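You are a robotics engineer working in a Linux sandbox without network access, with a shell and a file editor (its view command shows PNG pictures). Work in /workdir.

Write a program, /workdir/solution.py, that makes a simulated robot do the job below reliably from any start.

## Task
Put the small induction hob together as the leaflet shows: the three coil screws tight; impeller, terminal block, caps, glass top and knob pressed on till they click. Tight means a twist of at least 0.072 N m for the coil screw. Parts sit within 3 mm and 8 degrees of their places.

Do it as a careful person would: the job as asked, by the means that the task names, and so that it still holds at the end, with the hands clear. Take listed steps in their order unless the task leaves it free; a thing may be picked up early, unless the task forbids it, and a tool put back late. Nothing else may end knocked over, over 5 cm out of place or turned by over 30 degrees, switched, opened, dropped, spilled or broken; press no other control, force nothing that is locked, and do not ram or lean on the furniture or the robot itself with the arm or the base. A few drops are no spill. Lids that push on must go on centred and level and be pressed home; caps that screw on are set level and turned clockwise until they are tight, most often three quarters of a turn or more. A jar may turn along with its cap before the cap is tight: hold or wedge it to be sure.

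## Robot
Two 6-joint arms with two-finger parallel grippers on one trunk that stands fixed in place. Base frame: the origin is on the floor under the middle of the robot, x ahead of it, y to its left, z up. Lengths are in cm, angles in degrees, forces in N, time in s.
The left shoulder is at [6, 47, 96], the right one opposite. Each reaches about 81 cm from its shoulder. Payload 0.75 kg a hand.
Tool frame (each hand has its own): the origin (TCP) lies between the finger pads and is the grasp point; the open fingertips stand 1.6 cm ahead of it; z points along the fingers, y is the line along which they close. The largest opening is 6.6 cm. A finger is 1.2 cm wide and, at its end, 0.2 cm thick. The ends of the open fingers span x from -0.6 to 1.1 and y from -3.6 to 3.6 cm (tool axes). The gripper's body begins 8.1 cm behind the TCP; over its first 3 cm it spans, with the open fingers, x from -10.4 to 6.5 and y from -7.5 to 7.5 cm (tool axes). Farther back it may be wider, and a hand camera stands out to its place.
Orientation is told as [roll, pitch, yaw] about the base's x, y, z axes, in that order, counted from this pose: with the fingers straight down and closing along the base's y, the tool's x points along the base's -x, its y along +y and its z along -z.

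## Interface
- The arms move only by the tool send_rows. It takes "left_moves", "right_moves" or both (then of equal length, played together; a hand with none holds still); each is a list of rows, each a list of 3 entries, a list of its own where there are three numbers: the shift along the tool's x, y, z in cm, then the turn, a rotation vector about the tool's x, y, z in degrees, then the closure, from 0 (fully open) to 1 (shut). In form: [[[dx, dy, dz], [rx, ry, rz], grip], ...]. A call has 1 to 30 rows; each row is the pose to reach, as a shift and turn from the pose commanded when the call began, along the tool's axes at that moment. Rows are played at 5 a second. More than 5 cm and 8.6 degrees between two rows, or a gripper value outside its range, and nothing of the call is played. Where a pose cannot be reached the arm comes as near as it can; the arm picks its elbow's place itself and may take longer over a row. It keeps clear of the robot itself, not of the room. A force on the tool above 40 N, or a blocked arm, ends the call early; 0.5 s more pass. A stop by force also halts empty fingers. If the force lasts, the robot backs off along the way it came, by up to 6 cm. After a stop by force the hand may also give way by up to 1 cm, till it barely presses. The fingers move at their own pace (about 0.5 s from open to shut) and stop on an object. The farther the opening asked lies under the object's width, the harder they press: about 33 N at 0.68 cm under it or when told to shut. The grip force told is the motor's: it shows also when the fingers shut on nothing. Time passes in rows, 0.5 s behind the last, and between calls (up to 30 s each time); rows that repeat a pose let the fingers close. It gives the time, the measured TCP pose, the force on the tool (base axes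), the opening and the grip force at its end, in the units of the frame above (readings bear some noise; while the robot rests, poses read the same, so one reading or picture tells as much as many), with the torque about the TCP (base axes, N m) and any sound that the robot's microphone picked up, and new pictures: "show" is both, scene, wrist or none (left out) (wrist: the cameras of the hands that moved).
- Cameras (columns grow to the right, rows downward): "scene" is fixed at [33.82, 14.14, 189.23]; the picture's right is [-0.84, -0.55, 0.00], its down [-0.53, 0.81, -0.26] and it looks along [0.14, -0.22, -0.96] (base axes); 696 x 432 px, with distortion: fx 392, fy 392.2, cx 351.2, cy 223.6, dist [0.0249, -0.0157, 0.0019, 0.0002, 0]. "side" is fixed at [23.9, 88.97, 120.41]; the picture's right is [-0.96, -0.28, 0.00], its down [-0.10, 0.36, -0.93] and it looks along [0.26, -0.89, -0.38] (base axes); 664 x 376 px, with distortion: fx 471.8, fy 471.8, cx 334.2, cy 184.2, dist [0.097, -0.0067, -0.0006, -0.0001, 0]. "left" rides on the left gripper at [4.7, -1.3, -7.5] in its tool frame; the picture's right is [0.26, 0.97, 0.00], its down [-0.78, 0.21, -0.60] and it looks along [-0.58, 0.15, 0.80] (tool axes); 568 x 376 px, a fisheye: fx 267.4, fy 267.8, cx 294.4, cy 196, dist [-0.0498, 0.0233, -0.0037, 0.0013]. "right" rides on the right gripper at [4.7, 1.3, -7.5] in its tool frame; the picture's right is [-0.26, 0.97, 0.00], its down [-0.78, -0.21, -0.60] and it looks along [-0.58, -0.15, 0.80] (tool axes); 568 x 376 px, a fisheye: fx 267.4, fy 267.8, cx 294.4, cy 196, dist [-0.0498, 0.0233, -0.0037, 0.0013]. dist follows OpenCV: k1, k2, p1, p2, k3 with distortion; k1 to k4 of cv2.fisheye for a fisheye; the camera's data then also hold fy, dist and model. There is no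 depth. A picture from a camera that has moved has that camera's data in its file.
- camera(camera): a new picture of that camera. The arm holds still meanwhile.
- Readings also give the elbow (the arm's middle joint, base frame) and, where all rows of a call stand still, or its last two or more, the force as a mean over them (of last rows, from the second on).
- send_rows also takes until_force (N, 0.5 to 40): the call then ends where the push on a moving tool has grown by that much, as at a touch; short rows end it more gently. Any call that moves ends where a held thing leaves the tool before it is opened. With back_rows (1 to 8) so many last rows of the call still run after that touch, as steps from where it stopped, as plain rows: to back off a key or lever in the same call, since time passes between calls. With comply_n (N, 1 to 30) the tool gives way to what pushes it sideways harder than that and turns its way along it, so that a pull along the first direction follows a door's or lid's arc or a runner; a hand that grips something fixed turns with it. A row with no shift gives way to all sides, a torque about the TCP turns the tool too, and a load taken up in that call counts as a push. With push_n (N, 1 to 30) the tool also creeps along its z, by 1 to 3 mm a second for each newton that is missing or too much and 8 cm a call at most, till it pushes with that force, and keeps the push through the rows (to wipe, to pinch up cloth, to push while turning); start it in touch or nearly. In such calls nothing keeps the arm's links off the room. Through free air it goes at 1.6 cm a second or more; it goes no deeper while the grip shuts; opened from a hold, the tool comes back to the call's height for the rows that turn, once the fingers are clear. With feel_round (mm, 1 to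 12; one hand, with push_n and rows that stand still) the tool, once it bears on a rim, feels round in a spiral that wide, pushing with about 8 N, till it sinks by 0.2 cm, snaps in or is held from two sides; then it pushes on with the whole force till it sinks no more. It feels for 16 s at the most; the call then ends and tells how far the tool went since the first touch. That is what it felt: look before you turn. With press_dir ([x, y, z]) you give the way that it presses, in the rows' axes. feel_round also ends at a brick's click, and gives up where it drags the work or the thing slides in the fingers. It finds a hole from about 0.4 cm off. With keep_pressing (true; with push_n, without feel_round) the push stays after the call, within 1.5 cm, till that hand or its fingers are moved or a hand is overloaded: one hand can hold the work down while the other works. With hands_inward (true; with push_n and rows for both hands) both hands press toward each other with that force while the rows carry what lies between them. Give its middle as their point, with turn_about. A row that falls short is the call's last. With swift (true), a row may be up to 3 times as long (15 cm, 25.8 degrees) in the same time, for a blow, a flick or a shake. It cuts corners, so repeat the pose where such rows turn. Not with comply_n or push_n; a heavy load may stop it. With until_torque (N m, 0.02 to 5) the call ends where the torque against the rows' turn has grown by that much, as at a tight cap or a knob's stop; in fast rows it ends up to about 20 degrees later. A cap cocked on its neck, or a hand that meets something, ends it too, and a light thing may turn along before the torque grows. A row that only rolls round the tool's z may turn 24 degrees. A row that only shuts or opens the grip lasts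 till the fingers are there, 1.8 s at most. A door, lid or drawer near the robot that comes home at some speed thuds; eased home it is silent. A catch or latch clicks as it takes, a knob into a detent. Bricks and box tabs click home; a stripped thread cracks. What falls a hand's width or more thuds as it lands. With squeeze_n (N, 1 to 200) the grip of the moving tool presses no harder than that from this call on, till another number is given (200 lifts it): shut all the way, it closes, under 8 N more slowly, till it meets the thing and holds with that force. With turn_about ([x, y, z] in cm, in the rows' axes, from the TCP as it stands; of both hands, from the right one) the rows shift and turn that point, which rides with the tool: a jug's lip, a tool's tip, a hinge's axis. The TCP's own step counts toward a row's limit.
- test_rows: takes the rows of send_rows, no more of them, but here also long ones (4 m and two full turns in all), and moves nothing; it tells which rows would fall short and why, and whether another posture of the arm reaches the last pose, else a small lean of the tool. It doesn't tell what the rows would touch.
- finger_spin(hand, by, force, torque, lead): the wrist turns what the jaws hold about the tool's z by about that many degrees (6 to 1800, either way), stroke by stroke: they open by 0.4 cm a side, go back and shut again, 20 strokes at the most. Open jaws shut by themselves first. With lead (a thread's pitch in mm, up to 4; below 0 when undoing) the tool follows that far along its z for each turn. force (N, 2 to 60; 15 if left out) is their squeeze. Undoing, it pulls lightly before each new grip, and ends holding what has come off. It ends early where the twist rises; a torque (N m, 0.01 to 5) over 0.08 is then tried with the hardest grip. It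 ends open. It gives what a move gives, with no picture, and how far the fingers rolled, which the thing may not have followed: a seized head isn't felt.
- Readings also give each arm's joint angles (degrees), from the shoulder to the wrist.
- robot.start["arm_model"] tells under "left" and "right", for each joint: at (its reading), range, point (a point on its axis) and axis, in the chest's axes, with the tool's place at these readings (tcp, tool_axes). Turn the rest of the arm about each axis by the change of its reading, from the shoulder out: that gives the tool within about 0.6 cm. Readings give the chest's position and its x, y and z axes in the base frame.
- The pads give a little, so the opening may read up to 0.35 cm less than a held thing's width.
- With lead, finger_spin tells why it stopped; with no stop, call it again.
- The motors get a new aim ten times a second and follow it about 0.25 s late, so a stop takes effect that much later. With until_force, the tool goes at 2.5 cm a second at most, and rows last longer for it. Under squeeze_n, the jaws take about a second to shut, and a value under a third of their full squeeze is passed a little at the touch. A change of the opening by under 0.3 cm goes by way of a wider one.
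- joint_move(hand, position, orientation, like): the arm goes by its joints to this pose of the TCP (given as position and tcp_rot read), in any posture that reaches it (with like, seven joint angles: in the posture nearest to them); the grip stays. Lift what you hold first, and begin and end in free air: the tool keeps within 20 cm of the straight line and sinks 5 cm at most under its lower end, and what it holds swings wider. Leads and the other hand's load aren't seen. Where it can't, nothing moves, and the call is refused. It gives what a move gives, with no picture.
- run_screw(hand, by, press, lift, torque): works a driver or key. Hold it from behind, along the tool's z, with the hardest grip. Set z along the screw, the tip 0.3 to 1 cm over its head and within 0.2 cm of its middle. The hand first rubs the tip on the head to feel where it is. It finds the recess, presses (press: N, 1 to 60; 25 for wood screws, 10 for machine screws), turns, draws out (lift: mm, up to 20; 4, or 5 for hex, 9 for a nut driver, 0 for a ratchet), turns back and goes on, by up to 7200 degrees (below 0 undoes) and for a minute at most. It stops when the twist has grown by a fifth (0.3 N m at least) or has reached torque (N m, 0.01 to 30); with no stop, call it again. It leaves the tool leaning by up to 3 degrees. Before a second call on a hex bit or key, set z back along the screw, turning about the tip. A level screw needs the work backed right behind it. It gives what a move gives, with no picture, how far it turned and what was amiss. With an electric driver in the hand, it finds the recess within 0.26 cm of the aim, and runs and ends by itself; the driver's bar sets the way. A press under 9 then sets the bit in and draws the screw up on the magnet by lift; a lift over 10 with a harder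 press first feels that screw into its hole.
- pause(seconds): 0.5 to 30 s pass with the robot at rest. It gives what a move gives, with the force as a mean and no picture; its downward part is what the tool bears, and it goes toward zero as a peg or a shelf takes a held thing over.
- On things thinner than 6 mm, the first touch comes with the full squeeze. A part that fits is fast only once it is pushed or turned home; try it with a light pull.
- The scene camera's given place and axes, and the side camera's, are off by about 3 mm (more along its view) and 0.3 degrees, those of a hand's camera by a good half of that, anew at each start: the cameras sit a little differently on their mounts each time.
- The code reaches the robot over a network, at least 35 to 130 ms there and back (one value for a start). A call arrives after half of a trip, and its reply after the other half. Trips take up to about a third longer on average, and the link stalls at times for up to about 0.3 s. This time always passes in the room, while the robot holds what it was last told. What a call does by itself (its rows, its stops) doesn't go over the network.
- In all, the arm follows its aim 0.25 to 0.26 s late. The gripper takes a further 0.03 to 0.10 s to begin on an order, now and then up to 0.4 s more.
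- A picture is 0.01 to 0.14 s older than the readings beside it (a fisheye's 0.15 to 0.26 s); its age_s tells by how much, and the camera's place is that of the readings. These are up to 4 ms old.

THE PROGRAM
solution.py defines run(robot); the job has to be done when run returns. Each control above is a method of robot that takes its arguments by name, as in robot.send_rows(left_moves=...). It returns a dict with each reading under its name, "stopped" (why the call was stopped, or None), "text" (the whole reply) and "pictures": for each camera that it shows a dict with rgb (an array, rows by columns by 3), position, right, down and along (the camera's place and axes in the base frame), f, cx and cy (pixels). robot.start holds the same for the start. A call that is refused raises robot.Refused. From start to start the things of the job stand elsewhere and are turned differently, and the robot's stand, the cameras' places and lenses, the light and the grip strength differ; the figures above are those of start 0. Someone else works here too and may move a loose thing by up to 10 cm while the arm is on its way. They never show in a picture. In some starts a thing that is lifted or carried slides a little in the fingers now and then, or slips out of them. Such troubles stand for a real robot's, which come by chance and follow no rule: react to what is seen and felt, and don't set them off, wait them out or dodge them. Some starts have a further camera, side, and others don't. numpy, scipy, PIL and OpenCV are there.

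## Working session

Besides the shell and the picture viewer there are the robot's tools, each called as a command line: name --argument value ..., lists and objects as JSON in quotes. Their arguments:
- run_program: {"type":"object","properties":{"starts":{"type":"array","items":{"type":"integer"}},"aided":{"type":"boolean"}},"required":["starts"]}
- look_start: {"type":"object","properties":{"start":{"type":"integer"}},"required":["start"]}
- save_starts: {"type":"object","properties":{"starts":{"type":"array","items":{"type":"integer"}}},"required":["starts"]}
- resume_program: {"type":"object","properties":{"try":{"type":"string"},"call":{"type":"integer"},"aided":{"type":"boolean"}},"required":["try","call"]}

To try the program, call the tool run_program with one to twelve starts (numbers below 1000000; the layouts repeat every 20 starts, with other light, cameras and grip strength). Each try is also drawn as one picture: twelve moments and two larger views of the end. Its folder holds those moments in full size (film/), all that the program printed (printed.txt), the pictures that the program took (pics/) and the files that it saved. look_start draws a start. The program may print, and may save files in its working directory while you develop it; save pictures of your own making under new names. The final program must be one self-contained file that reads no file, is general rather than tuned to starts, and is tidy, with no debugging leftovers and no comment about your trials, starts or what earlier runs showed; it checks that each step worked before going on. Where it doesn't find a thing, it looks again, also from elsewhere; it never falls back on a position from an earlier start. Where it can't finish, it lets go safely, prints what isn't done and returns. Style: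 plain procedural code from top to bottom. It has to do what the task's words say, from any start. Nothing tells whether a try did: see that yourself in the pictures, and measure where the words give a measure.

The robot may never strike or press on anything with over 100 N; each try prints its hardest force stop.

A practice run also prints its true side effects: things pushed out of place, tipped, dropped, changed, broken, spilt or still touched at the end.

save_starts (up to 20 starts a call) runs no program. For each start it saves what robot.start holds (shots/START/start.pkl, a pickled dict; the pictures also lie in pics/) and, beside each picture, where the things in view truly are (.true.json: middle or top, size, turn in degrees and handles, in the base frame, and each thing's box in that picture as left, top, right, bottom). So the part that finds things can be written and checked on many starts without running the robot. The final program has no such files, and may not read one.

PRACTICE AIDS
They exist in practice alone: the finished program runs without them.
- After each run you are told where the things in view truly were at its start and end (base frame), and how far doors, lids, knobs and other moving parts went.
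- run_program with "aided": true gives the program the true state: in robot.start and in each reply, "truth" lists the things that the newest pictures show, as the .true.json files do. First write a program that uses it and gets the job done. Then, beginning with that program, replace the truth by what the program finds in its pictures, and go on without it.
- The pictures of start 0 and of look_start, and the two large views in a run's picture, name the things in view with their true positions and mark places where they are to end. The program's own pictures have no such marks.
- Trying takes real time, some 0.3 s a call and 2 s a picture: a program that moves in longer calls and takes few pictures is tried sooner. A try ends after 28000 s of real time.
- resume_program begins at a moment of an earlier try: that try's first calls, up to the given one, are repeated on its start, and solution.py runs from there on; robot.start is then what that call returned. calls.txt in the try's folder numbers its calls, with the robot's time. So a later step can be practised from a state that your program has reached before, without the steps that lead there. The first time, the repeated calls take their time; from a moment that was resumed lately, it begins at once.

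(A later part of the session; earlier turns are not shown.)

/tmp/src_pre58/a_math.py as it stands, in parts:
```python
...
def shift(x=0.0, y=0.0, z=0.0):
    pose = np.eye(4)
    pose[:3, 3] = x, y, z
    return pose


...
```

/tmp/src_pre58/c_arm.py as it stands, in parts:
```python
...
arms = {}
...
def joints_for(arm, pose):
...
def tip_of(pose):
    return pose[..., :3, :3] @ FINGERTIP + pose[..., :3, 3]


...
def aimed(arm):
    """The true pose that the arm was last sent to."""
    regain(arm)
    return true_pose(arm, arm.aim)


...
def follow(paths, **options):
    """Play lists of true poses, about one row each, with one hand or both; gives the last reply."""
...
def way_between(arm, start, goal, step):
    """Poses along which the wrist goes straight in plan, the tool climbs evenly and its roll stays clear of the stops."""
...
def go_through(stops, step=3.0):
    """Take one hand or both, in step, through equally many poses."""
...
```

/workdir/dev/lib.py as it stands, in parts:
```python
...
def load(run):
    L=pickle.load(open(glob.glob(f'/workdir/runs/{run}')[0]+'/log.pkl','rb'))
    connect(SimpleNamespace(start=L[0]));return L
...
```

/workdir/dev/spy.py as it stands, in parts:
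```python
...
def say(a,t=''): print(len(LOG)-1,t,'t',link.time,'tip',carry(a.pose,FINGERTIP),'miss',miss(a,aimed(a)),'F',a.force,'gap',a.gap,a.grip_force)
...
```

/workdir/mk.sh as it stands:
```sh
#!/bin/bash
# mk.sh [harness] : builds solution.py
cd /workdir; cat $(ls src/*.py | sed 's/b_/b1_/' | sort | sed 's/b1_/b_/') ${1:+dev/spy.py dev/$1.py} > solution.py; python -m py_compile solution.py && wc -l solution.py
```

```bash
cd /workdir && cat > dev/x11.py <<'E'
RESUME='/workdir/runs/059_start43/state_before.pkl'
def main():
    d=pickle.load(open('/workdir/runs/059_start43/log.pkl','rb'))[1645]
    for h,a in arms.items():
        a.command=d['cmd'][h];a.aim=d['aim'][h];a.grip=1.0;a.load=np.array([0,0,3.]);say(a)
    P={h:a.pose for h,a in arms.items()};A={h:aimed(a) for h,a in arms.items()}
    W={h:way_between(a,A[h],shift(z=10)@P[h],1) for h,a in arms.items()}
    try:
        for n in (5,6,7,9,12):
            follow({h:w[:n] for h,w in W.items()})
            for a in arms.values(): say(a,n);print('   ',a.q-a.aim,joints_for(a,a.command))
            go_through({h:[A[h]] for h in arms},.5)
    except Setback as e:
        print(n,e)
        for a in arms.values(): print(tip_of(a.pose),a.force,a.gap)
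E
./mk.sh x11; ls runs/063_start43/film runs/063_start43/pics; cat runs/063_start43/calls.txt
```

```text
2298 solution.py
runs/063_start43/film:
00_2423s.png
01_2423s.png
02_2423s.png
03_2423s.png
04_2423s.png
05_2423s.png
06_2427s.png
07_2427s.png
08_2427s.png
09_2427s.png
10_2427s.png
11_2427s.png

runs/063_start43/pics:
1717_side.json
1717_side.png
1718_left.json
1718_left.png
1719_right.json
1719_right.png
1 0.9 s joint_move
2 5.7 s send_rows
3 6.5 s joint_move
4 9.5 s send_rows
5 9.6 s camera
6 13.0 s send_rows
7 13.8 s send_rows
8 16.3 s send_rows
9 17.1 s send_rows
10 19.4 s send_rows
11 20.2 s send_rows
12 22.6 s send_rows
13 23.4 s send_rows
14 25.8 s send_rows
15 26.6 s send_rows
16 28.6 s send_rows
17 29.4 s send_rows
18 31.2 s send_rows
19 32.0 s send_rows
20 34.9 s send_rows
21 35.6 s send_rows
22 38.9 s send_rows
23 39.7 s send_rows
24 43.3 s send_rows
25 46.7 s send_rows
26 47.5 s send_rows
27 50.9 s send_rows
28 51.7 s send_rows
29 53.8 s send_rows
30 54.5 s send_rows
31 58.0 s send_rows
32 60.4 s send_rows
33 61.2 s send_rows
34 63.6 s send_rows
35 64.4 s send_rows
36 66.6 s send_rows
37 67.4 s send_rows
38 69.9 s send_rows
39 70.8 s send_rows
40 73.3 s send_rows
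41 74.1 s send_rows
42 76.1 s send_rows
43 76.9 s send_rows
44 78.7 s send_rows
45 79.5 s send_rows
46 82.3 s send_rows
47 83.1 s send_rows
48 86.4 s send_rows
49 87.2 s send_rows
50 90.9 s send_rows
51 94.3 s send_rows
52 95.1 s send_rows
53 98.5 s send_rows
54 99.3 s send_rows
55 101.4 s send_rows
56 102.2 s send_rows
57 135.6 s send_rows
58 140.4 s send_rows
59 141.2 s send_rows
60 142.4 s send_rows
61 144.6 s send_rows
62 145.8 s send_rows
63 147.0 s send_rows
64 148.2 s send_rows
65 149.4 s send_rows
66 150.6 s send_rows
67 151.6 s send_rows
68 152.6 s send_rows
69 153.4 s send_rows
70 154.7 s send_rows
71 155.4 s send_rows
72 157.0 s send_rows
73 166.6 s send_rows
74 169.7 s send_rows
75 170.5 s send_rows
76 171.3 s send_rows
77 172.6 s send_rows
78 175.0 s send_rows
79 176.2 s send_rows
80 177.4 s send_rows
81 178.6 s send_rows
82 179.8 s send_rows
83 181.0 s send_rows
84 182.2 s send_rows
85 183.5 s send_rows
86 184.7 s send_rows
87 185.9 s send_rows
88 187.1 s send_rows
89 188.3 s send_rows
90 189.4 s send_rows
91 190.2 s send_rows
92 191.4 s send_rows
93 192.2 s send_rows
94 193.0 s send_rows
95 194.6 s send_rows
96 199.8 s send_rows
97 203.8 s send_rows
98 204.6 s send_rows
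99 205.4 s send_rows
100 206.8 s send_rows
101 209.2 s send_rows
102 210.4 s send_rows
103 211.6 s send_rows
104 212.8 s send_rows
105 214.1 s send_rows
106 215.3 s send_rows
107 216.4 s send_rows
108 217.4 s send_rows
109 218.2 s send_rows
110 219.5 s send_rows
111 220.3 s send_rows
112 221.1 s send_rows
113 222.7 s send_rows
114 228.7 s send_rows
115 229.5 s send_rows
116 230.3 s send_rows
117 231.8 s send_rows
118 234.2 s send_rows
119 235.4 s send_rows
120 236.8 s send_rows
121 238.0 s send_rows
122 239.4 s send_rows
123 240.6 s send_rows
124 241.8 s send_rows
125 243.0 s send_rows
126 244.2 s send_rows
127 245.4 s send_rows
128 246.6 s send_rows
129 247.8 s send_rows
130 248.8 s send_rows
131 249.8 s send_rows
132 250.7 s send_rows
133 251.8 s send_rows
134 252.7 s send_rows
135 253.4 s send_rows
136 255.1 s send_rows
137 259.6 s send_rows
138 263.8 s send_rows
139 264.6 s send_rows
140 266.0 s send_rows
141 266.8 s send_rows
142 267.6 s send_rows
143 268.5 s send_rows
144 269.3 s send_rows
145 270.1 s send_rows
146 271.9 s send_rows
147 272.9 s send_rows
148 273.7 s send_rows
149 275.7 s send_rows
150 280.1 s send_rows
151 284.3 s send_rows
152 285.1 s send_rows
153 286.6 s send_rows
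154 287.4 s send_rows
155 288.4 s send_rows
156 289.2 s send_rows
157 290.0 s send_rows
158 290.8 s send_rows
159 291.6 s send_rows
160 292.6 s send_rows
161 293.4 s send_rows
162 294.2 s send_rows
163 295.0 s send_rows
164 295.8 s send_rows
165 296.6 s send_rows
166 297.4 s send_rows
167 298.4 s send_rows
168 299.2 s send_rows
169 300.8 s send_rows
170 307.2 s send_rows
171 312.8 s send_rows
172 313.6 s send_rows
173 314.4 s send_rows
174 315.7 s send_rows
175 318.1 s send_rows
176 319.3 s send_rows
177 320.5 s send_rows
178 321.7 s send_rows
179 322.9 s send_rows
180 324.2 s send_rows
181 325.6 s send_rows
182 326.8 s send_rows
183 328.1 s send_rows
184 329.3 s send_rows
185 330.5 s send_rows
186 331.7 s send_rows
187 332.9 s send_rows
188 333.9 s send_rows
189 334.7 s send_rows
190 335.9 s send_rows
191 336.7 s send_rows
192 337.5 s send_rows
193 339.1 s send_rows
194 345.2 s send_rows
195 346.0 s send_rows
196 346.8 s send_rows
197 348.2 s send_rows
198 350.4 s send_rows
199 351.6 s send_rows
200 352.8 s send_rows
201 354.0 s send_rows
202 355.2 s send_rows
203 356.4 s send_rows
204 357.6 s send_rows
205 358.8 s send_rows
206 359.6 s send_rows
207 360.8 s send_rows
208 361.6 s send_rows
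209 362.4 s send_rows
210 364.0 s send_rows
211 368.6 s send_rows
212 373.7 s send_rows
213 374.5 s send_rows
214 375.9 s send_rows
215 376.7 s send_rows
216 377.5 s send_rows
217 378.3 s send_rows
218 379.1 s send_rows
219 380.0 s send_rows
220 381.9 s send_rows
221 382.9 s send_rows
222 383.7 s send_rows
223 385.3 s send_rows
224 388.5 s send_rows
225 391.5 s send_rows
226 392.3 s send_rows
227 393.8 s send_rows
228 394.6 s send_rows
229 395.6 s send_rows
230 396.4 s send_rows
231 397.3 s send_rows
232 398.1 s send_rows
233 398.9 s send_rows
234 399.7 s send_rows
235 400.5 s send_rows
236 401.3 s send_rows
237 405.3 s send_rows
238 406.1 s send_rows
239 407.3 s send_rows
240 408.1 s send_rows
241 409.7 s send_rows
242 410.5 s send_rows
243 414.3 s send_rows
244 417.7 s send_rows
245 418.5 s send_rows
246 419.9 s send_rows
247 420.7 s send_rows
248 421.7 s send_rows
249 422.5 s send_rows
250 423.3 s send_rows
251 425.3 s send_rows
252 426.3 s send_rows
253 427.1 s send_rows
254 428.9 s send_rows
255 434.3 s send_rows
256 435.1 s send_rows
257 436.6 s send_rows
258 437.4 s send_rows
259 438.4 s send_rows
260 439.2 s send_rows
261 440.0 s send_rows
262 440.8 s send_rows
263 441.6 s send_rows
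264 442.4 s send_rows
265 443.2 s send_rows
266 444.1 s send_rows
267 445.0 s send_rows
268 445.8 s send_rows
269 446.6 s send_rows
270 447.4 s send_rows
271 451.4 s send_rows
272 452.4 s send_rows
273 453.6 s send_rows
274 454.4 s send_rows
275 456.0 s send_rows
276 456.8 s send_rows
277 460.3 s send_rows
278 463.3 s send_rows
279 464.1 s send_rows
280 465.5 s send_rows
281 466.3 s send_rows
282 467.1 s send_rows
283 467.9 s send_rows
284 468.7 s send_rows
285 469.5 s send_rows
286 471.3 s send_rows
287 472.3 s send_rows
288 473.1 s send_rows
289 474.9 s send_rows
290 480.1 s send_rows
291 480.9 s send_rows
292 482.4 s send_rows
293 483.2 s send_rows
294 484.1 s send_rows
295 485.0 s send_rows
296 485.8 s send_rows
297 486.6 s send_rows
298 487.4 s send_rows
299 488.1 s send_rows
300 488.9 s send_rows
301 489.8 s send_rows
302 490.6 s send_rows
303 491.4 s send_rows
304 492.2 s send_rows
305 493.0 s send_rows
306 493.8 s send_rows
307 495.0 s send_rows
308 495.8 s send_rows
309 497.4 s send_rows
310 501.8 s send_rows
311 502.6 s send_rows
312 504.1 s send_rows
313 504.9 s send_rows
314 505.7 s send_rows
315 506.5 s send_rows
316 507.3 s send_rows
317 508.9 s send_rows
318 509.9 s send_rows
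319 510.8 s send_rows
320 512.6 s send_rows
321 515.8 s send_rows
322 518.8 s send_rows
323 519.6 s send_rows
324 521.2 s send_rows
325 522.0 s send_rows
326 523.0 s send_rows
327 523.9 s send_rows
328 524.7 s send_rows
329 525.5 s send_rows
330 526.3 s send_rows
331 527.1 s send_rows
332 528.0 s send_rows
333 528.8 s send_rows
334 529.6 s send_rows
335 530.4 s send_rows
336 531.2 s send_rows
337 532.0 s send_rows
338 532.8 s send_rows
339 536.8 s send_rows
340 537.6 s send_rows
341 538.8 s send_rows
342 539.7 s send_rows
343 541.3 s send_rows
344 542.1 s send_rows
345 548.6 s send_rows
346 549.5 s send_rows
347 550.3 s send_rows
348 551.6 s send_rows
349 554.0 s send_rows
350 555.2 s send_rows
351 556.4 s send_rows
352 557.6 s send_rows
353 558.9 s send_rows
354 560.1 s send_rows
355 561.3 s send_rows
356 562.4 s send_rows
357 563.4 s send_rows
358 564.2 s send_rows
359 565.5 s send_rows
360 566.4 s send_rows
361 567.1 s send_rows
362 568.8 s send_rows
363 575.0 s send_rows
364 575.8 s send_rows
365 576.6 s send_rows
366 578.1 s send_rows
367 580.5 s send_rows
368 581.3 s send_rows
369 582.7 s send_rows
370 584.4 s send_rows
371 585.7 s send_rows
372 586.9 s send_rows
373 588.1 s send_rows
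374 589.3 s send_rows
375 590.6 s send_rows
376 591.8 s send_rows
377 593.1 s send_rows
378 594.3 s send_rows
379 595.5 s send_rows
380 596.7 s send_rows
381 597.5 s send_rows
382 598.7 s send_rows
383 599.5 s send_rows
384 600.3 s send_rows
385 601.9 s send_rows
386 606.6 s send_rows
387 610.8 s send_rows
388 615.0 s send_rows
389 615.8 s send_rows
390 617.2 s send_rows
391 618.0 s send_rows
392 618.8 s send_rows
393 619.6 s send_rows
394 620.4 s send_rows
395 622.0 s send_rows
396 623.0 s send_rows
397 623.8 s send_rows
398 625.6 s send_rows
399 629.6 s send_rows
400 630.4 s send_rows
401 632.0 s send_rows
402 632.8 s send_rows
403 633.8 s send_rows
404 634.6 s send_rows
405 635.4 s send_rows
406 636.2 s send_rows
407 637.0 s send_rows
408 637.8 s send_rows
409 638.6 s send_rows
410 639.4 s send_rows
411 640.2 s send_rows
412 644.2 s send_rows
413 645.0 s send_rows
414 646.2 s send_rows
415 647.1 s send_rows
416 648.6 s send_rows
417 649.6 s send_rows
418 654.1 s send_rows
419 655.0 s send_rows
420 656.4 s send_rows
421 657.2 s send_rows
422 658.0 s send_rows
423 658.9 s send_rows
424 659.7 s send_rows
425 660.5 s send_rows
426 662.6 s send_rows
427 663.6 s send_rows
428 664.4 s send_rows
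429 666.2 s send_rows
430 669.6 s send_rows
431 670.4 s send_rows
432 671.9 s send_rows
433 672.7 s send_rows
434 673.7 s send_rows
435 674.5 s send_rows
436 675.3 s send_rows
437 676.1 s send_rows
438 676.9 s send_rows
439 677.7 s send_rows
440 678.5 s send_rows
441 679.3 s send_rows
442 680.1 s send_rows
443 680.9 s send_rows
444 681.7 s send_rows
445 682.5 s send_rows
446 683.5 s send_rows
447 684.5 s send_rows
448 685.7 s send_rows
449 686.5 s send_rows
450 688.1 s send_rows
451 691.7 s send_rows
452 692.5 s send_rows
453 694.0 s send_rows
454 694.8 s send_rows
455 695.6 s send_rows
456 696.4 s send_rows
457 697.1 s send_rows
458 698.0 s send_rows
459 699.5 s send_rows
460 700.5 s send_rows
461 701.4 s send_rows
462 703.2 s send_rows
463 707.8 s send_rows
464 708.6 s send_rows
465 710.1 s send_rows
466 710.9 s send_rows
467 711.9 s send_rows
468 712.7 s send_rows
469 713.5 s send_rows
470 714.5 s send_rows
471 715.3 s send_rows
472 716.1 s send_rows
473 716.9 s send_rows
474 718.0 s send_rows
475 718.8 s send_rows
476 719.5 s send_rows
477 720.5 s send_rows
478 721.4 s send_rows
479 722.5 s send_rows
480 723.4 s send_rows
481 725.0 s send_rows
482 729.3 s send_rows
483 732.5 s send_rows
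484 733.3 s send_rows
485 734.1 s send_rows
486 735.6 s send_rows
487 738.0 s send_rows
488 739.2 s send_rows
489 740.4 s send_rows
490 741.6 s send_rows
491 742.8 s send_rows
492 744.0 s send_rows
493 745.4 s send_rows
494 746.8 s send_rows
495 748.1 s send_rows
496 749.4 s send_rows
497 750.7 s send_rows
498 751.9 s send_rows
499 752.7 s send_rows
500 753.9 s send_rows
501 754.9 s send_rows
502 755.7 s send_rows
503 757.3 s send_rows
504 763.3 s send_rows
505 764.1 s send_rows
506 764.9 s send_rows
507 766.2 s send_rows
508 768.6 s send_rows
509 770.2 s send_rows
510 771.5 s send_rows
511 772.7 s send_rows
512 774.0 s send_rows
513 775.2 s send_rows
514 776.4 s send_rows
515 777.6 s send_rows
516 778.8 s send_rows
517 779.8 s send_rows
518 780.6 s send_rows
519 781.8 s send_rows
520 782.6 s send_rows
521 783.4 s send_rows
522 785.1 s send_rows
523 789.5 s send_rows
524 793.4 s send_rows
525 794.1 s send_rows
526 795.6 s send_rows
527 796.4 s send_rows
528 797.2 s send_rows
529 798.0 s send_rows
530 798.8 s send_rows
531 799.7 s send_rows
532 800.5 s send_rows
533 802.1 s send_rows
534 803.1 s send_rows
535 803.9 s send_rows
536 805.7 s send_rows
537 809.7 s send_rows
538 810.5 s send_rows
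539 812.0 s send_rows
540 812.8 s send_rows
541 813.8 s send_rows
542 814.6 s send_rows
543 815.4 s send_rows
544 816.1 s send_rows
545 817.0 s send_rows
546 817.9 s send_rows
547 818.7 s send_rows
548 819.5 s send_rows
549 820.4 s send_rows
550 821.3 s send_rows
551 822.1 s send_rows
552 823.3 s send_rows
553 824.1 s send_rows
554 825.7 s send_rows
555 830.4 s send_rows
556 831.2 s send_rows
557 832.6 s send_rows
558 833.4 s send_rows
559 834.2 s send_rows
560 835.0 s send_rows
561 835.8 s send_rows
562 836.6 s send_rows
563 837.4 s send_rows
564 839.0 s send_rows
565 840.0 s send_rows
566 840.8 s send_rows
567 842.6 s send_rows
568 846.8 s send_rows
569 847.6 s send_rows
570 849.1 s send_rows
571 849.9 s send_rows
572 850.9 s send_rows
573 851.7 s send_rows
574 852.5 s send_rows
575 853.3 s send_rows
576 854.1 s send_rows
577 854.9 s send_rows
578 855.7 s send_rows
579 856.5 s send_rows
580 857.3 s send_rows
581 858.1 s send_rows
582 859.1 s send_rows
583 859.9 s send_rows
584 861.1 s send_rows
585 861.9 s send_rows
586 863.5 s send_rows
587 867.6 s send_rows
588 870.8 s send_rows
589 871.6 s send_rows
590 872.5 s send_rows
591 873.8 s send_rows
592 876.2 s send_rows
593 877.4 s send_rows
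594 878.6 s send_rows
595 879.8 s send_rows
596 881.0 s send_rows
597 882.0 s send_rows
598 883.0 s send_rows
599 883.8 s send_rows
600 885.0 s send_rows
601 885.8 s send_rows
602 886.6 s send_rows
603 888.2 s send_rows
604 892.2 s send_rows
605 896.4 s send_rows
606 897.2 s send_rows
607 898.7 s send_rows
608 899.5 s send_rows
609 900.3 s send_rows
610 901.2 s send_rows
611 902.0 s send_rows
612 902.9 s send_rows
613 903.6 s send_rows
614 905.8 s send_rows
615 906.7 s send_rows
616 907.5 s send_rows
617 909.1 s send_rows
618 913.5 s send_rows
619 914.3 s send_rows
620 915.8 s send_rows
621 916.6 s send_rows
622 917.6 s send_rows
623 918.4 s send_rows
624 919.2 s send_rows
625 920.2 s send_rows
626 921.0 s send_rows
627 921.8 s send_rows
628 922.6 s send_rows
629 923.4 s send_rows
630 924.2 s send_rows
631 925.0 s send_rows
632 925.8 s send_rows
633 926.6 s send_rows
634 927.4 s send_rows
635 931.5 s send_rows
636 932.3 s send_rows
637 933.5 s send_rows
638 934.3 s send_rows
639 936.0 s send_rows
640 936.8 s send_rows
641 941.6 s send_rows
642 942.4 s send_rows
643 943.8 s send_rows
644 944.6 s send_rows
645 945.4 s send_rows
646 946.2 s send_rows
647 947.0 s send_rows
648 949.3 s send_rows
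649 950.3 s send_rows
650 951.1 s send_rows
651 952.9 s send_rows
652 957.5 s send_rows
653 958.3 s send_rows
654 959.9 s send_rows
655 960.6 s send_rows
656 961.6 s send_rows
657 962.4 s send_rows
658 963.2 s send_rows
659 964.0 s send_rows
660 964.8 s send_rows
661 965.6 s send_rows
662 966.4 s send_rows
663 967.2 s send_rows
664 968.0 s send_rows
665 968.8 s send_rows
666 969.6 s send_rows
667 970.5 s send_rows
668 971.2 s send_rows
669 972.0 s send_rows
670 976.1 s send_rows
671 976.9 s send_rows
672 978.1 s send_rows
673 978.9 s send_rows
674 980.5 s send_rows
675 981.3 s send_rows
676 986.4 s send_rows
< truncated lines 699-1047 >
...8 s send_rows
1026 1488.4 s send_rows
1027 1491.8 s send_rows
1028 1493.2 s send_rows
1029 1494.0 s send_rows
1030 1495.0 s send_rows
1031 1495.8 s send_rows
1032 1496.6 s send_rows
1033 1497.4 s send_rows
1034 1498.2 s send_rows
1035 1499.0 s send_rows
1036 1500.0 s send_rows
1037 1500.8 s send_rows
1038 1501.6 s send_rows
1039 1505.6 s send_rows
1040 1506.4 s joint_move
1041 1508.0 s send_rows
1042 1510.6 s send_rows
1043 1512.0 s send_rows
1044 1512.8 s send_rows
1045 1513.8 s send_rows
1046 1514.7 s send_rows
1047 1515.5 s send_rows
1048 1516.2 s send_rows
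1049 1517.0 s send_rows
1050 1517.8 s send_rows
1051 1518.6 s send_rows
1052 1521.2 s send_rows
1053 1522.0 s joint_move
1054 1523.6 s send_rows
1055 1524.6 s send_rows
1056 1526.0 s send_rows
1057 1526.8 s send_rows
1058 1531.7 s send_rows
1059 1536.0 s send_rows
1060 1538.0 s send_rows
1061 1541.5 s send_rows
1062 1542.2 s send_rows
1063 1543.5 s send_rows
1064 1544.2 s send_rows
1065 1545.8 s send_rows
1066 1550.2 s send_rows
1067 1551.0 s send_rows
1068 1553.9 s send_rows
1069 1554.7 s send_rows
1070 1558.0 s send_rows
1071 1558.8 s send_rows
1072 1559.6 s send_rows
1073 1560.4 s send_rows
1074 1561.2 s send_rows
1075 1562.9 s send_rows
1076 1564.9 s send_rows
1077 1568.3 s send_rows
1078 1569.1 s send_rows
1079 1569.9 s send_rows
1080 1570.7 s send_rows
1081 1571.5 s send_rows
1082 1572.3 s send_rows
1083 1573.3 s send_rows
1084 1577.1 s send_rows
1085 1577.9 s send_rows
1086 1578.7 s send_rows
1087 1579.5 s send_rows
1088 1580.5 s send_rows
1089 1582.1 s send_rows
1090 1582.9 s send_rows
1091 1587.8 s send_rows
1092 1592.5 s send_rows
1093 1593.8 s send_rows
1094 1594.7 s send_rows
1095 1595.7 s send_rows
1096 1596.6 s send_rows
1097 1597.4 s send_rows
1098 1598.2 s send_rows
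1099 1599.0 s send_rows
1100 1599.8 s send_rows
1101 1600.6 s send_rows
1102 1601.4 s send_rows
1103 1606.5 s send_rows
1104 1608.1 s send_rows
1105 1611.5 s send_rows
1106 1612.9 s send_rows
1107 1613.7 s send_rows
1108 1614.8 s send_rows
1109 1615.5 s send_rows
1110 1616.3 s send_rows
1111 1617.2 s send_rows
1112 1622.5 s send_rows
1113 1624.1 s send_rows
1114 1627.6 s send_rows
1115 1628.9 s send_rows
1116 1629.7 s send_rows
1117 1630.8 s send_rows
1118 1631.6 s send_rows
1119 1632.4 s send_rows
1120 1633.2 s send_rows
1121 1634.0 s send_rows
1122 1634.8 s send_rows
1123 1635.7 s send_rows
1124 1636.5 s send_rows
1125 1637.3 s send_rows
1126 1643.3 s send_rows
1127 1644.9 s send_rows
1128 1648.3 s send_rows
1129 1649.9 s send_rows
1130 1650.7 s send_rows
1131 1651.9 s send_rows
1132 1652.8 s send_rows
1133 1653.6 s send_rows
1134 1654.3 s send_rows
1135 1655.2 s send_rows
1136 1656.0 s send_rows
1137 1656.8 s send_rows
1138 1657.6 s send_rows
1139 1658.5 s send_rows
1140 1659.3 s send_rows
1141 1664.0 s send_rows
1142 1665.6 s send_rows
1143 1669.0 s send_rows
1144 1670.6 s send_rows
1145 1671.4 s send_rows
1146 1672.4 s send_rows
1147 1673.2 s send_rows
1148 1674.1 s send_rows
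1149 1674.9 s send_rows
1150 1675.7 s send_rows
1151 1676.5 s send_rows
1152 1677.3 s send_rows
1153 1678.1 s send_rows
1154 1683.1 s send_rows
1155 1684.7 s send_rows
1156 1688.2 s send_rows
1157 1689.6 s send_rows
1158 1690.4 s send_rows
1159 1691.5 s send_rows
1160 1692.3 s send_rows
1161 1693.1 s send_rows
1162 1693.9 s send_rows
1163 1694.7 s send_rows
1164 1695.5 s send_rows
1165 1696.4 s send_rows
1166 1697.3 s send_rows
1167 1698.1 s send_rows
1168 1702.8 s send_rows
1169 1704.4 s send_rows
1170 1707.8 s send_rows
1171 1709.2 s send_rows
1172 1710.0 s send_rows
1173 1711.1 s send_rows
1174 1711.9 s send_rows
1175 1712.7 s send_rows
1176 1713.5 s send_rows
1177 1714.4 s send_rows
1178 1715.2 s send_rows
1179 1719.8 s send_rows
1180 1721.5 s send_rows
1181 1724.8 s send_rows
1182 1726.2 s send_rows
1183 1727.0 s send_rows
1184 1728.1 s send_rows
1185 1728.8 s send_rows
1186 1729.8 s send_rows
1187 1730.6 s send_rows
1188 1731.4 s send_rows
1189 1732.2 s send_rows
1190 1733.0 s send_rows
1191 1735.7 s send_rows
1192 1736.5 s joint_move
1193 1738.1 s send_rows
1194 1739.7 s send_rows
1195 1741.1 s send_rows
1196 1741.8 s send_rows
1197 1743.0 s send_rows
1198 1743.8 s send_rows
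1199 1744.7 s send_rows
1200 1745.5 s send_rows
1201 1746.3 s send_rows
1202 1747.1 s send_rows
1203 1747.9 s send_rows
1204 1749.7 s send_rows
1205 1750.5 s joint_move
1206 1752.2 s send_rows
1207 1753.0 s send_rows
1208 1754.4 s send_rows
1209 1755.2 s send_rows
1210 1760.1 s send_rows
1211 1764.8 s send_rows
1212 1766.8 s send_rows
1213 1770.2 s send_rows
1214 1771.0 s send_rows
1215 1772.2 s send_rows
1216 1773.0 s send_rows
1217 1774.6 s send_rows
1218 1779.0 s send_rows
1219 1779.8 s send_rows
1220 1785.0 s send_rows
1221 1789.0 s send_rows
1222 1789.8 s send_rows
1223 1790.7 s send_rows
1224 1792.0 s send_rows
1225 1794.4 s send_rows
1226 1795.6 s send_rows
1227 1796.8 s send_rows
1228 1798.0 s send_rows
1229 1799.2 s send_rows
1230 1800.5 s send_rows
1231 1801.7 s send_rows
1232 1802.9 s send_rows
1233 1804.1 s send_rows
1234 1805.4 s send_rows
1235 1806.6 s send_rows
1236 1807.8 s send_rows
1237 1809.0 s send_rows
1238 1810.4 s send_rows
1239 1811.3 s send_rows
1240 1812.5 s send_rows
1241 1813.3 s send_rows
1242 1814.1 s send_rows
1243 1815.7 s send_rows
1244 1821.8 s send_rows
1245 1822.6 s send_rows
1246 1823.4 s send_rows
1247 1824.8 s send_rows
1248 1827.2 s send_rows
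1249 1828.3 s send_rows
1250 1829.5 s send_rows
1251 1830.8 s send_rows
1252 1832.1 s send_rows
1253 1833.3 s send_rows
1254 1834.5 s send_rows
1255 1835.7 s send_rows
1256 1836.9 s send_rows
1257 1838.1 s send_rows
1258 1838.9 s send_rows
1259 1839.9 s send_rows
1260 1840.7 s send_rows
1261 1841.5 s send_rows
1262 1843.2 s send_rows
1263 1847.5 s send_rows
1264 1852.7 s send_rows
1265 1853.5 s send_rows
1266 1856.8 s send_rows
1267 1857.6 s send_rows
1268 1858.5 s send_rows
1269 1859.3 s send_rows
1270 1860.1 s send_rows
1271 1861.3 s send_rows
1272 1863.3 s send_rows
1273 1866.7 s send_rows
1274 1867.5 s send_rows
1275 1868.3 s send_rows
1276 1869.1 s send_rows
1277 1869.9 s send_rows
1278 1870.7 s send_rows
1279 1871.5 s send_rows
1280 1872.3 s send_rows
1281 1873.3 s send_rows
1282 1877.1 s send_rows
1283 1877.9 s send_rows
1284 1878.7 s send_rows
1285 1879.5 s send_rows
1286 1880.5 s send_rows
1287 1882.1 s send_rows
1288 1882.9 s send_rows
1289 1887.8 s send_rows
1290 1892.2 s send_rows
1291 1893.6 s send_rows
1292 1894.4 s send_rows
1293 1895.5 s send_rows
1294 1896.3 s send_rows
1295 1897.1 s send_rows
1296 1898.0 s send_rows
1297 1898.8 s send_rows
1298 1899.6 s send_rows
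1299 1900.4 s send_rows
1300 1901.2 s send_rows
1301 1906.2 s send_rows
1302 1907.8 s send_rows
1303 1911.2 s send_rows
1304 1912.5 s send_rows
1305 1913.3 s send_rows
1306 1914.6 s send_rows
1307 1915.4 s send_rows
1308 1916.2 s send_rows
1309 1917.0 s send_rows
1310 1917.8 s send_rows
1311 1918.6 s send_rows
1312 1923.6 s send_rows
1313 1925.2 s send_rows
1314 1928.6 s send_rows
1315 1930.0 s send_rows
1316 1930.8 s send_rows
1317 1931.8 s send_rows
1318 1932.5 s send_rows
1319 1933.3 s send_rows
1320 1934.3 s send_rows
1321 1935.1 s send_rows
1322 1935.9 s send_rows
1323 1936.7 s send_rows
1324 1937.5 s send_rows
1325 1942.5 s send_rows
1326 1944.1 s send_rows
1327 1947.5 s send_rows
1328 1949.1 s send_rows
1329 1949.9 s send_rows
1330 1950.9 s send_rows
1331 1951.7 s send_rows
1332 1952.5 s send_rows
1333 1953.5 s send_rows
1334 1954.3 s send_rows
1335 1958.9 s send_rows
1336 1960.5 s send_rows
1337 1964.0 s send_rows
1338 1965.4 s send_rows
1339 1966.2 s send_rows
1340 1967.2 s send_rows
1341 1968.0 s send_rows
1342 1968.9 s send_rows
1343 1969.7 s send_rows
1344 1970.5 s send_rows
1345 1971.3 s send_rows
1346 1972.1 s send_rows
1347 1972.9 s send_rows
1348 1973.7 s send_rows
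1349 1978.3 s send_rows
1350 1979.9 s send_rows
1351 1983.3 s send_rows
1352 1984.7 s send_rows
1353 1985.5 s send_rows
1354 1986.5 s send_rows
1355 1987.3 s send_rows
1356 1988.1 s send_rows
1357 1988.9 s send_rows
1358 1989.7 s send_rows
1359 1990.5 s send_rows
1360 1991.5 s send_rows
1361 1996.1 s send_rows
1362 1997.7 s send_rows
1363 2001.2 s send_rows
1364 2002.6 s send_rows
1365 2003.4 s send_rows
1366 2004.5 s send_rows
1367 2005.2 s send_rows
1368 2006.1 s send_rows
1369 2006.9 s send_rows
1370 2007.7 s send_rows
1371 2008.5 s send_rows
1372 2009.3 s send_rows
1373 2010.3 s send_rows
1374 2011.1 s send_rows
1375 2011.9 s send_rows
1376 2016.9 s send_rows
1377 2018.5 s send_rows
1378 2021.9 s send_rows
1379 2023.3 s send_rows
1380 2024.1 s send_rows
1381 2025.2 s send_rows
1382 2026.2 s send_rows
1383 2026.9 s send_rows
1384 2027.8 s send_rows
1385 2028.6 s send_rows
1386 2029.4 s send_rows
1387 2030.2 s send_rows
1388 2031.1 s send_rows
1389 2031.9 s send_rows
1390 2035.9 s send_rows
1391 2036.7 s joint_move
1392 2038.3 s send_rows
1393 2041.2 s send_rows
1394 2042.7 s send_rows
1395 2043.4 s send_rows
1396 2044.6 s send_rows
1397 2045.4 s send_rows
1398 2046.3 s send_rows
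1399 2047.1 s send_rows
1400 2047.9 s send_rows
1401 2048.7 s send_rows
1402 2049.4 s send_rows
1403 2050.5 s send_rows
1404 2051.3 s send_rows
1405 2055.1 s send_rows
1406 2055.9 s joint_move
1407 2057.5 s send_rows
1408 2058.7 s send_rows
1409 2060.1 s send_rows
1410 2060.9 s send_rows
1411 2065.7 s send_rows
1412 2070.1 s send_rows
1413 2072.3 s send_rows
1414 2075.7 s send_rows
1415 2076.5 s send_rows
1416 2077.9 s send_rows
1417 2078.7 s send_rows
1418 2080.3 s send_rows
1419 2084.7 s send_rows
1420 2085.5 s send_rows
1421 2089.8 s send_rows
1422 2093.0 s send_rows
1423 2093.8 s send_rows
1424 2094.7 s send_rows
1425 2096.0 s send_rows
1426 2098.4 s send_rows
1427 2099.6 s send_rows
1428 2100.9 s send_rows
1429 2102.1 s send_rows
1430 2103.3 s send_rows
1431 2104.6 s send_rows
1432 2105.9 s send_rows
1433 2107.1 s send_rows
1434 2108.3 s send_rows
1435 2109.6 s send_rows
1436 2110.4 s send_rows
1437 2111.6 s send_rows
1438 2112.4 s send_rows
1439 2113.2 s send_rows
1440 2114.8 s send_rows
1441 2119.9 s send_rows
1442 2123.9 s send_rows
1443 2124.7 s send_rows
1444 2125.5 s send_rows
1445 2126.9 s send_rows
1446 2129.3 s send_rows
1447 2130.8 s send_rows
1448 2132.0 s send_rows
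1449 2133.4 s send_rows
1450 2134.6 s send_rows
1451 2135.8 s send_rows
1452 2137.0 s send_rows
1453 2138.2 s send_rows
1454 2139.4 s send_rows
1455 2140.7 s send_rows
1456 2141.9 s send_rows
1457 2143.1 s send_rows
1458 2144.2 s send_rows
1459 2145.4 s send_rows
1460 2146.2 s send_rows
1461 2147.0 s send_rows
1462 2148.6 s send_rows
1463 2153.1 s send_rows
1464 2157.7 s send_rows
1465 2158.5 s send_rows
1466 2160.0 s send_rows
1467 2160.8 s send_rows
1468 2161.7 s send_rows
1469 2162.5 s send_rows
1470 2163.3 s send_rows
1471 2164.1 s send_rows
1472 2165.7 s send_rows
1473 2166.7 s send_rows
1474 2167.5 s send_rows
1475 2169.3 s send_rows
1476 2174.7 s send_rows
1477 2175.5 s send_rows
1478 2177.1 s send_rows
1479 2177.8 s send_rows
1480 2178.9 s send_rows
1481 2179.7 s send_rows
1482 2180.5 s send_rows
1483 2181.3 s send_rows
1484 2182.1 s send_rows
1485 2182.9 s send_rows
1486 2183.8 s send_rows
1487 2184.6 s send_rows
1488 2185.4 s send_rows
1489 2186.2 s send_rows
1490 2187.0 s send_rows
1491 2187.8 s send_rows
1492 2188.6 s send_rows
1493 2189.4 s send_rows
1494 2190.2 s send_rows
1495 2194.2 s send_rows
1496 2195.0 s send_rows
1497 2196.2 s send_rows
1498 2197.1 s send_rows
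1499 2198.7 s send_rows
1500 2199.7 s send_rows
1501 2205.4 s send_rows
1502 2206.2 s send_rows
1503 2207.8 s send_rows
1504 2208.6 s send_rows
1505 2209.4 s send_rows
1506 2210.2 s send_rows
1507 2211.0 s send_rows
1508 2214.2 s send_rows
1509 2215.2 s send_rows
1510 2216.0 s send_rows
1511 2217.8 s send_rows
1512 2223.1 s send_rows
1513 2223.8 s send_rows
1514 2225.4 s send_rows
1515 2226.2 s send_rows
1516 2227.3 s send_rows
1517 2228.1 s send_rows
1518 2228.9 s send_rows
1519 2229.7 s send_rows
1520 2230.5 s send_rows
1521 2231.3 s send_rows
1522 2232.1 s send_rows
1523 2232.9 s send_rows
1524 2233.7 s send_rows
1525 2234.5 s send_rows
1526 2235.3 s send_rows
1527 2239.3 s send_rows
1528 2240.1 s send_rows
1529 2241.3 s send_rows
1530 2242.3 s send_rows
1531 2243.9 s send_rows
1532 2244.7 s send_rows
1533 2249.1 s send_rows
1534 2253.9 s send_rows
1535 2254.7 s send_rows
1536 2257.9 s send_rows
1537 2258.7 s send_rows
1538 2259.5 s send_rows
1539 2260.3 s send_rows
1540 2261.1 s send_rows
1541 2262.3 s send_rows
1542 2264.3 s send_rows
1543 2267.1 s send_rows
1544 2267.9 s send_rows
1545 2268.9 s send_rows
1546 2269.7 s send_rows
1547 2270.5 s send_rows
1548 2271.3 s send_rows
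1549 2272.1 s send_rows
1550 2273.1 s send_rows
1551 2273.9 s send_rows
1552 2275.5 s send_rows
1553 2280.4 s send_rows
1554 2281.2 s send_rows
1555 2286.6 s send_rows
1556 2290.8 s send_rows
1557 2291.6 s send_rows
1558 2292.4 s send_rows
1559 2293.8 s send_rows
1560 2296.3 s send_rows
1561 2297.2 s send_rows
1562 2298.6 s send_rows
1563 2299.7 s send_rows
1564 2301.0 s send_rows
1565 2302.2 s send_rows
1566 2303.5 s send_rows
1567 2304.7 s send_rows
1568 2305.9 s send_rows
1569 2307.1 s send_rows
1570 2308.5 s send_rows
1571 2309.7 s send_rows
1572 2310.9 s send_rows
1573 2312.1 s send_rows
1574 2313.2 s send_rows
1575 2314.4 s send_rows
1576 2315.2 s send_rows
1577 2316.0 s send_rows
1578 2317.6 s send_rows
1579 2323.7 s send_rows
1580 2324.5 s send_rows
1581 2325.3 s send_rows
1582 2326.7 s send_rows
1583 2329.1 s send_rows
1584 2330.3 s send_rows
1585 2331.5 s send_rows
1586 2332.8 s send_rows
1587 2334.1 s send_rows
1588 2335.3 s send_rows
1589 2336.5 s send_rows
1590 2337.6 s send_rows
1591 2338.4 s send_rows
1592 2339.6 s send_rows
1593 2340.4 s send_rows
1594 2341.2 s send_rows
1595 2342.8 s send_rows
1596 2348.8 s send_rows
1597 2349.6 s send_rows
1598 2350.4 s send_rows
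1599 2351.8 s send_rows
1600 2354.0 s send_rows
1601 2355.4 s send_rows
1602 2356.6 s send_rows
1603 2357.8 s send_rows
1604 2359.0 s send_rows
1605 2360.2 s send_rows
1606 2361.4 s send_rows
1607 2362.6 s send_rows
1608 2363.9 s send_rows
1609 2365.2 s send_rows
1610 2366.3 s send_rows
1611 2367.2 s send_rows
1612 2368.3 s send_rows
1613 2369.1 s send_rows
1614 2369.9 s send_rows
1615 2371.5 s send_rows
1616 2376.1 s send_rows
1617 2379.2 s send_rows
1618 2382.4 s send_rows
1619 2383.2 s send_rows
1620 2384.5 s send_rows
1621 2386.7 s send_rows
1622 2387.9 s send_rows
1623 2389.1 s send_rows
1624 2390.4 s send_rows
1625 2391.6 s send_rows
1626 2392.8 s send_rows
1627 2394.0 s send_rows
1628 2395.2 s send_rows
1629 2396.4 s send_rows
1630 2397.6 s send_rows
1631 2398.6 s send_rows
1632 2399.4 s send_rows
1633 2400.6 s send_rows
1634 2401.4 s send_rows
1635 2403.0 s send_rows
1636 2406.8 s send_rows
1637 2410.4 s send_rows
1638 2411.2 s send_rows
1639 2412.0 s send_rows
1640 2417.8 s send_rows
1641 2418.6 s send_rows
1642 2419.4 s send_rows
1643 2421.0 s send_rows
1644 2423.4 s send_rows
1645 2424.6 s send_rows
1646 2426.5 s send_rows
1647 2426.6 s camera
1648 2426.7 s camera
1649 2426.9 s camera
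```

resume_program --try "059_start43" --call 1645 --aided true

```text
start 43: the program ran to its end; ended at 2427 s after 2 calls; force stops 1, the hardest at 40 N; side effects: hob top is still touched; picture: runs/064_start43/film.png
truly, at the start (base frame, cm): cooling fan frame middle [69.8, -41.5, 76.0], turned -90.0 degrees; green power module middle [49.8, -23.5, 77.1], turned -90.0 degrees; key and display strip middle [39.8, -1.5, 78.1], turned -90.0 degrees; touch key spring middle [52.8, -34.5, 76.0], turned -90.0 degrees; touch key spring middle [52.8, -39.0, 76.0], turned -90.0 degrees; air baffle middle [46.8, -41.5, 76.3], turned -90.0 degrees; induction coil middle [65.4, -25.5, 76.8], turned -90.0 degrees; sensor holder middle [52.8, -43.5, 75.9], turned -90.0 degrees; heat sensor middle [40.8, -32.5, 76.0], turned -90.0 degrees; fan impeller middle [60.3, -41.5, 75.9], turned -90.0 degrees; red retaining cap middle [39.8, 15.0, 75.8], turned -90.0 degrees; red retaining cap middle [39.8, 19.4, 75.8], turned -90.0 degrees; red retaining cap middle [39.8, 23.8, 75.8], turned -90.0 degrees; red retaining cap middle [39.8, 28.2, 75.8], turned -90.0 degrees; mains terminal block middle [46.8, -34.0, 76.0], turned -90.0 degrees; coil screw middle [40.8, -17.5, 75.8], turned -90.0 degrees
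truly, at the end (base frame, cm): cooling fan frame middle [66.3, -11.3, 77.2], turned -89.0 degrees; green power module middle [62.1, -0.1, 77.6], turned -89.0 degrees; key and display strip middle [45.2, -4.2, 81.1], turned -89.0 degrees; air baffle middle [59.6, -11.4, 77.5], turned -89.0 degrees; induction coil middle [60.5, -4.0, 79.4], turned -89.0 degrees; heat sensor middle [59.5, -3.9, 80.6], turned -178.0 degrees; fan impeller middle [66.3, -11.3, 77.9], turned 45.0 degrees; red retaining cap middle [45.0, 3.5, 80.0], turned -72.0 degrees; red retaining cap middle [45.3, -11.9, 80.0], turned -148.0 degrees; red retaining cap middle [59.2, 5.5, 77.5], turned -165.0 degrees; mains terminal block middle [69.1, 3.1, 77.3], turned -89.0 degrees; coil screw middle [55.4, 2.9, 78.9], turned -41.0 degrees; glass hob top middle [45.1, 26.8, 78.9], turned -122.0 degrees; power knob middle [40.8, -39.0, 76.0], turned -90.0 degrees; stubby screwdriver middle [40.0, 51.2, 75.6], turned -90.0 degrees; hob job board middle [55.9, -1.5, 75.1], turned -90.0 degrees
0  t 2424.6 tip [53.   38.4  76.41] miss [0.04 0.05 0.04] F [0.48 0.86 3.18] gap 4.98 23.3
0  t 2424.6 tip [39.93 16.67 76.17] miss [ 0.09  0.08 -0.23] F [-3.81 -6.95  2.85] gap 4.97 22.9
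1 5 t 2426.2 tip [52.79 37.69 80.52] miss [-0.19 -0.68 -0.23] F [-0.7 -3.3 -9.4] gap 4.99 23.5
    [-0.67  0.41 -0.05 -0.38  0.12 -0.22] [  4.08  47.87  63.93 -35.6   90.39 132.42]
1 5 t 2426.2 tip [39.7  16.17 77.23] miss [-0.19 -0.47 -4.28] F [ 15.6  30.9 -16.9] gap 4.99 23.3
    [-0.08  4.84 -2.67  0.25  0.75  0.08] [61.69 58.08 40.35 -1.26 38.73  7.26]
5 stopped in row 2 (right hand): the force on the tool passed its limit at 40 N (the readings are from after the stop); the commanded pose is now the measured one
[52.74 37.38 80.55] [-1.6 -0.9 -1.6] 4.98
[39.59 15.96 76.88] [-2.7 -4.1 -2.4] 4.98
```

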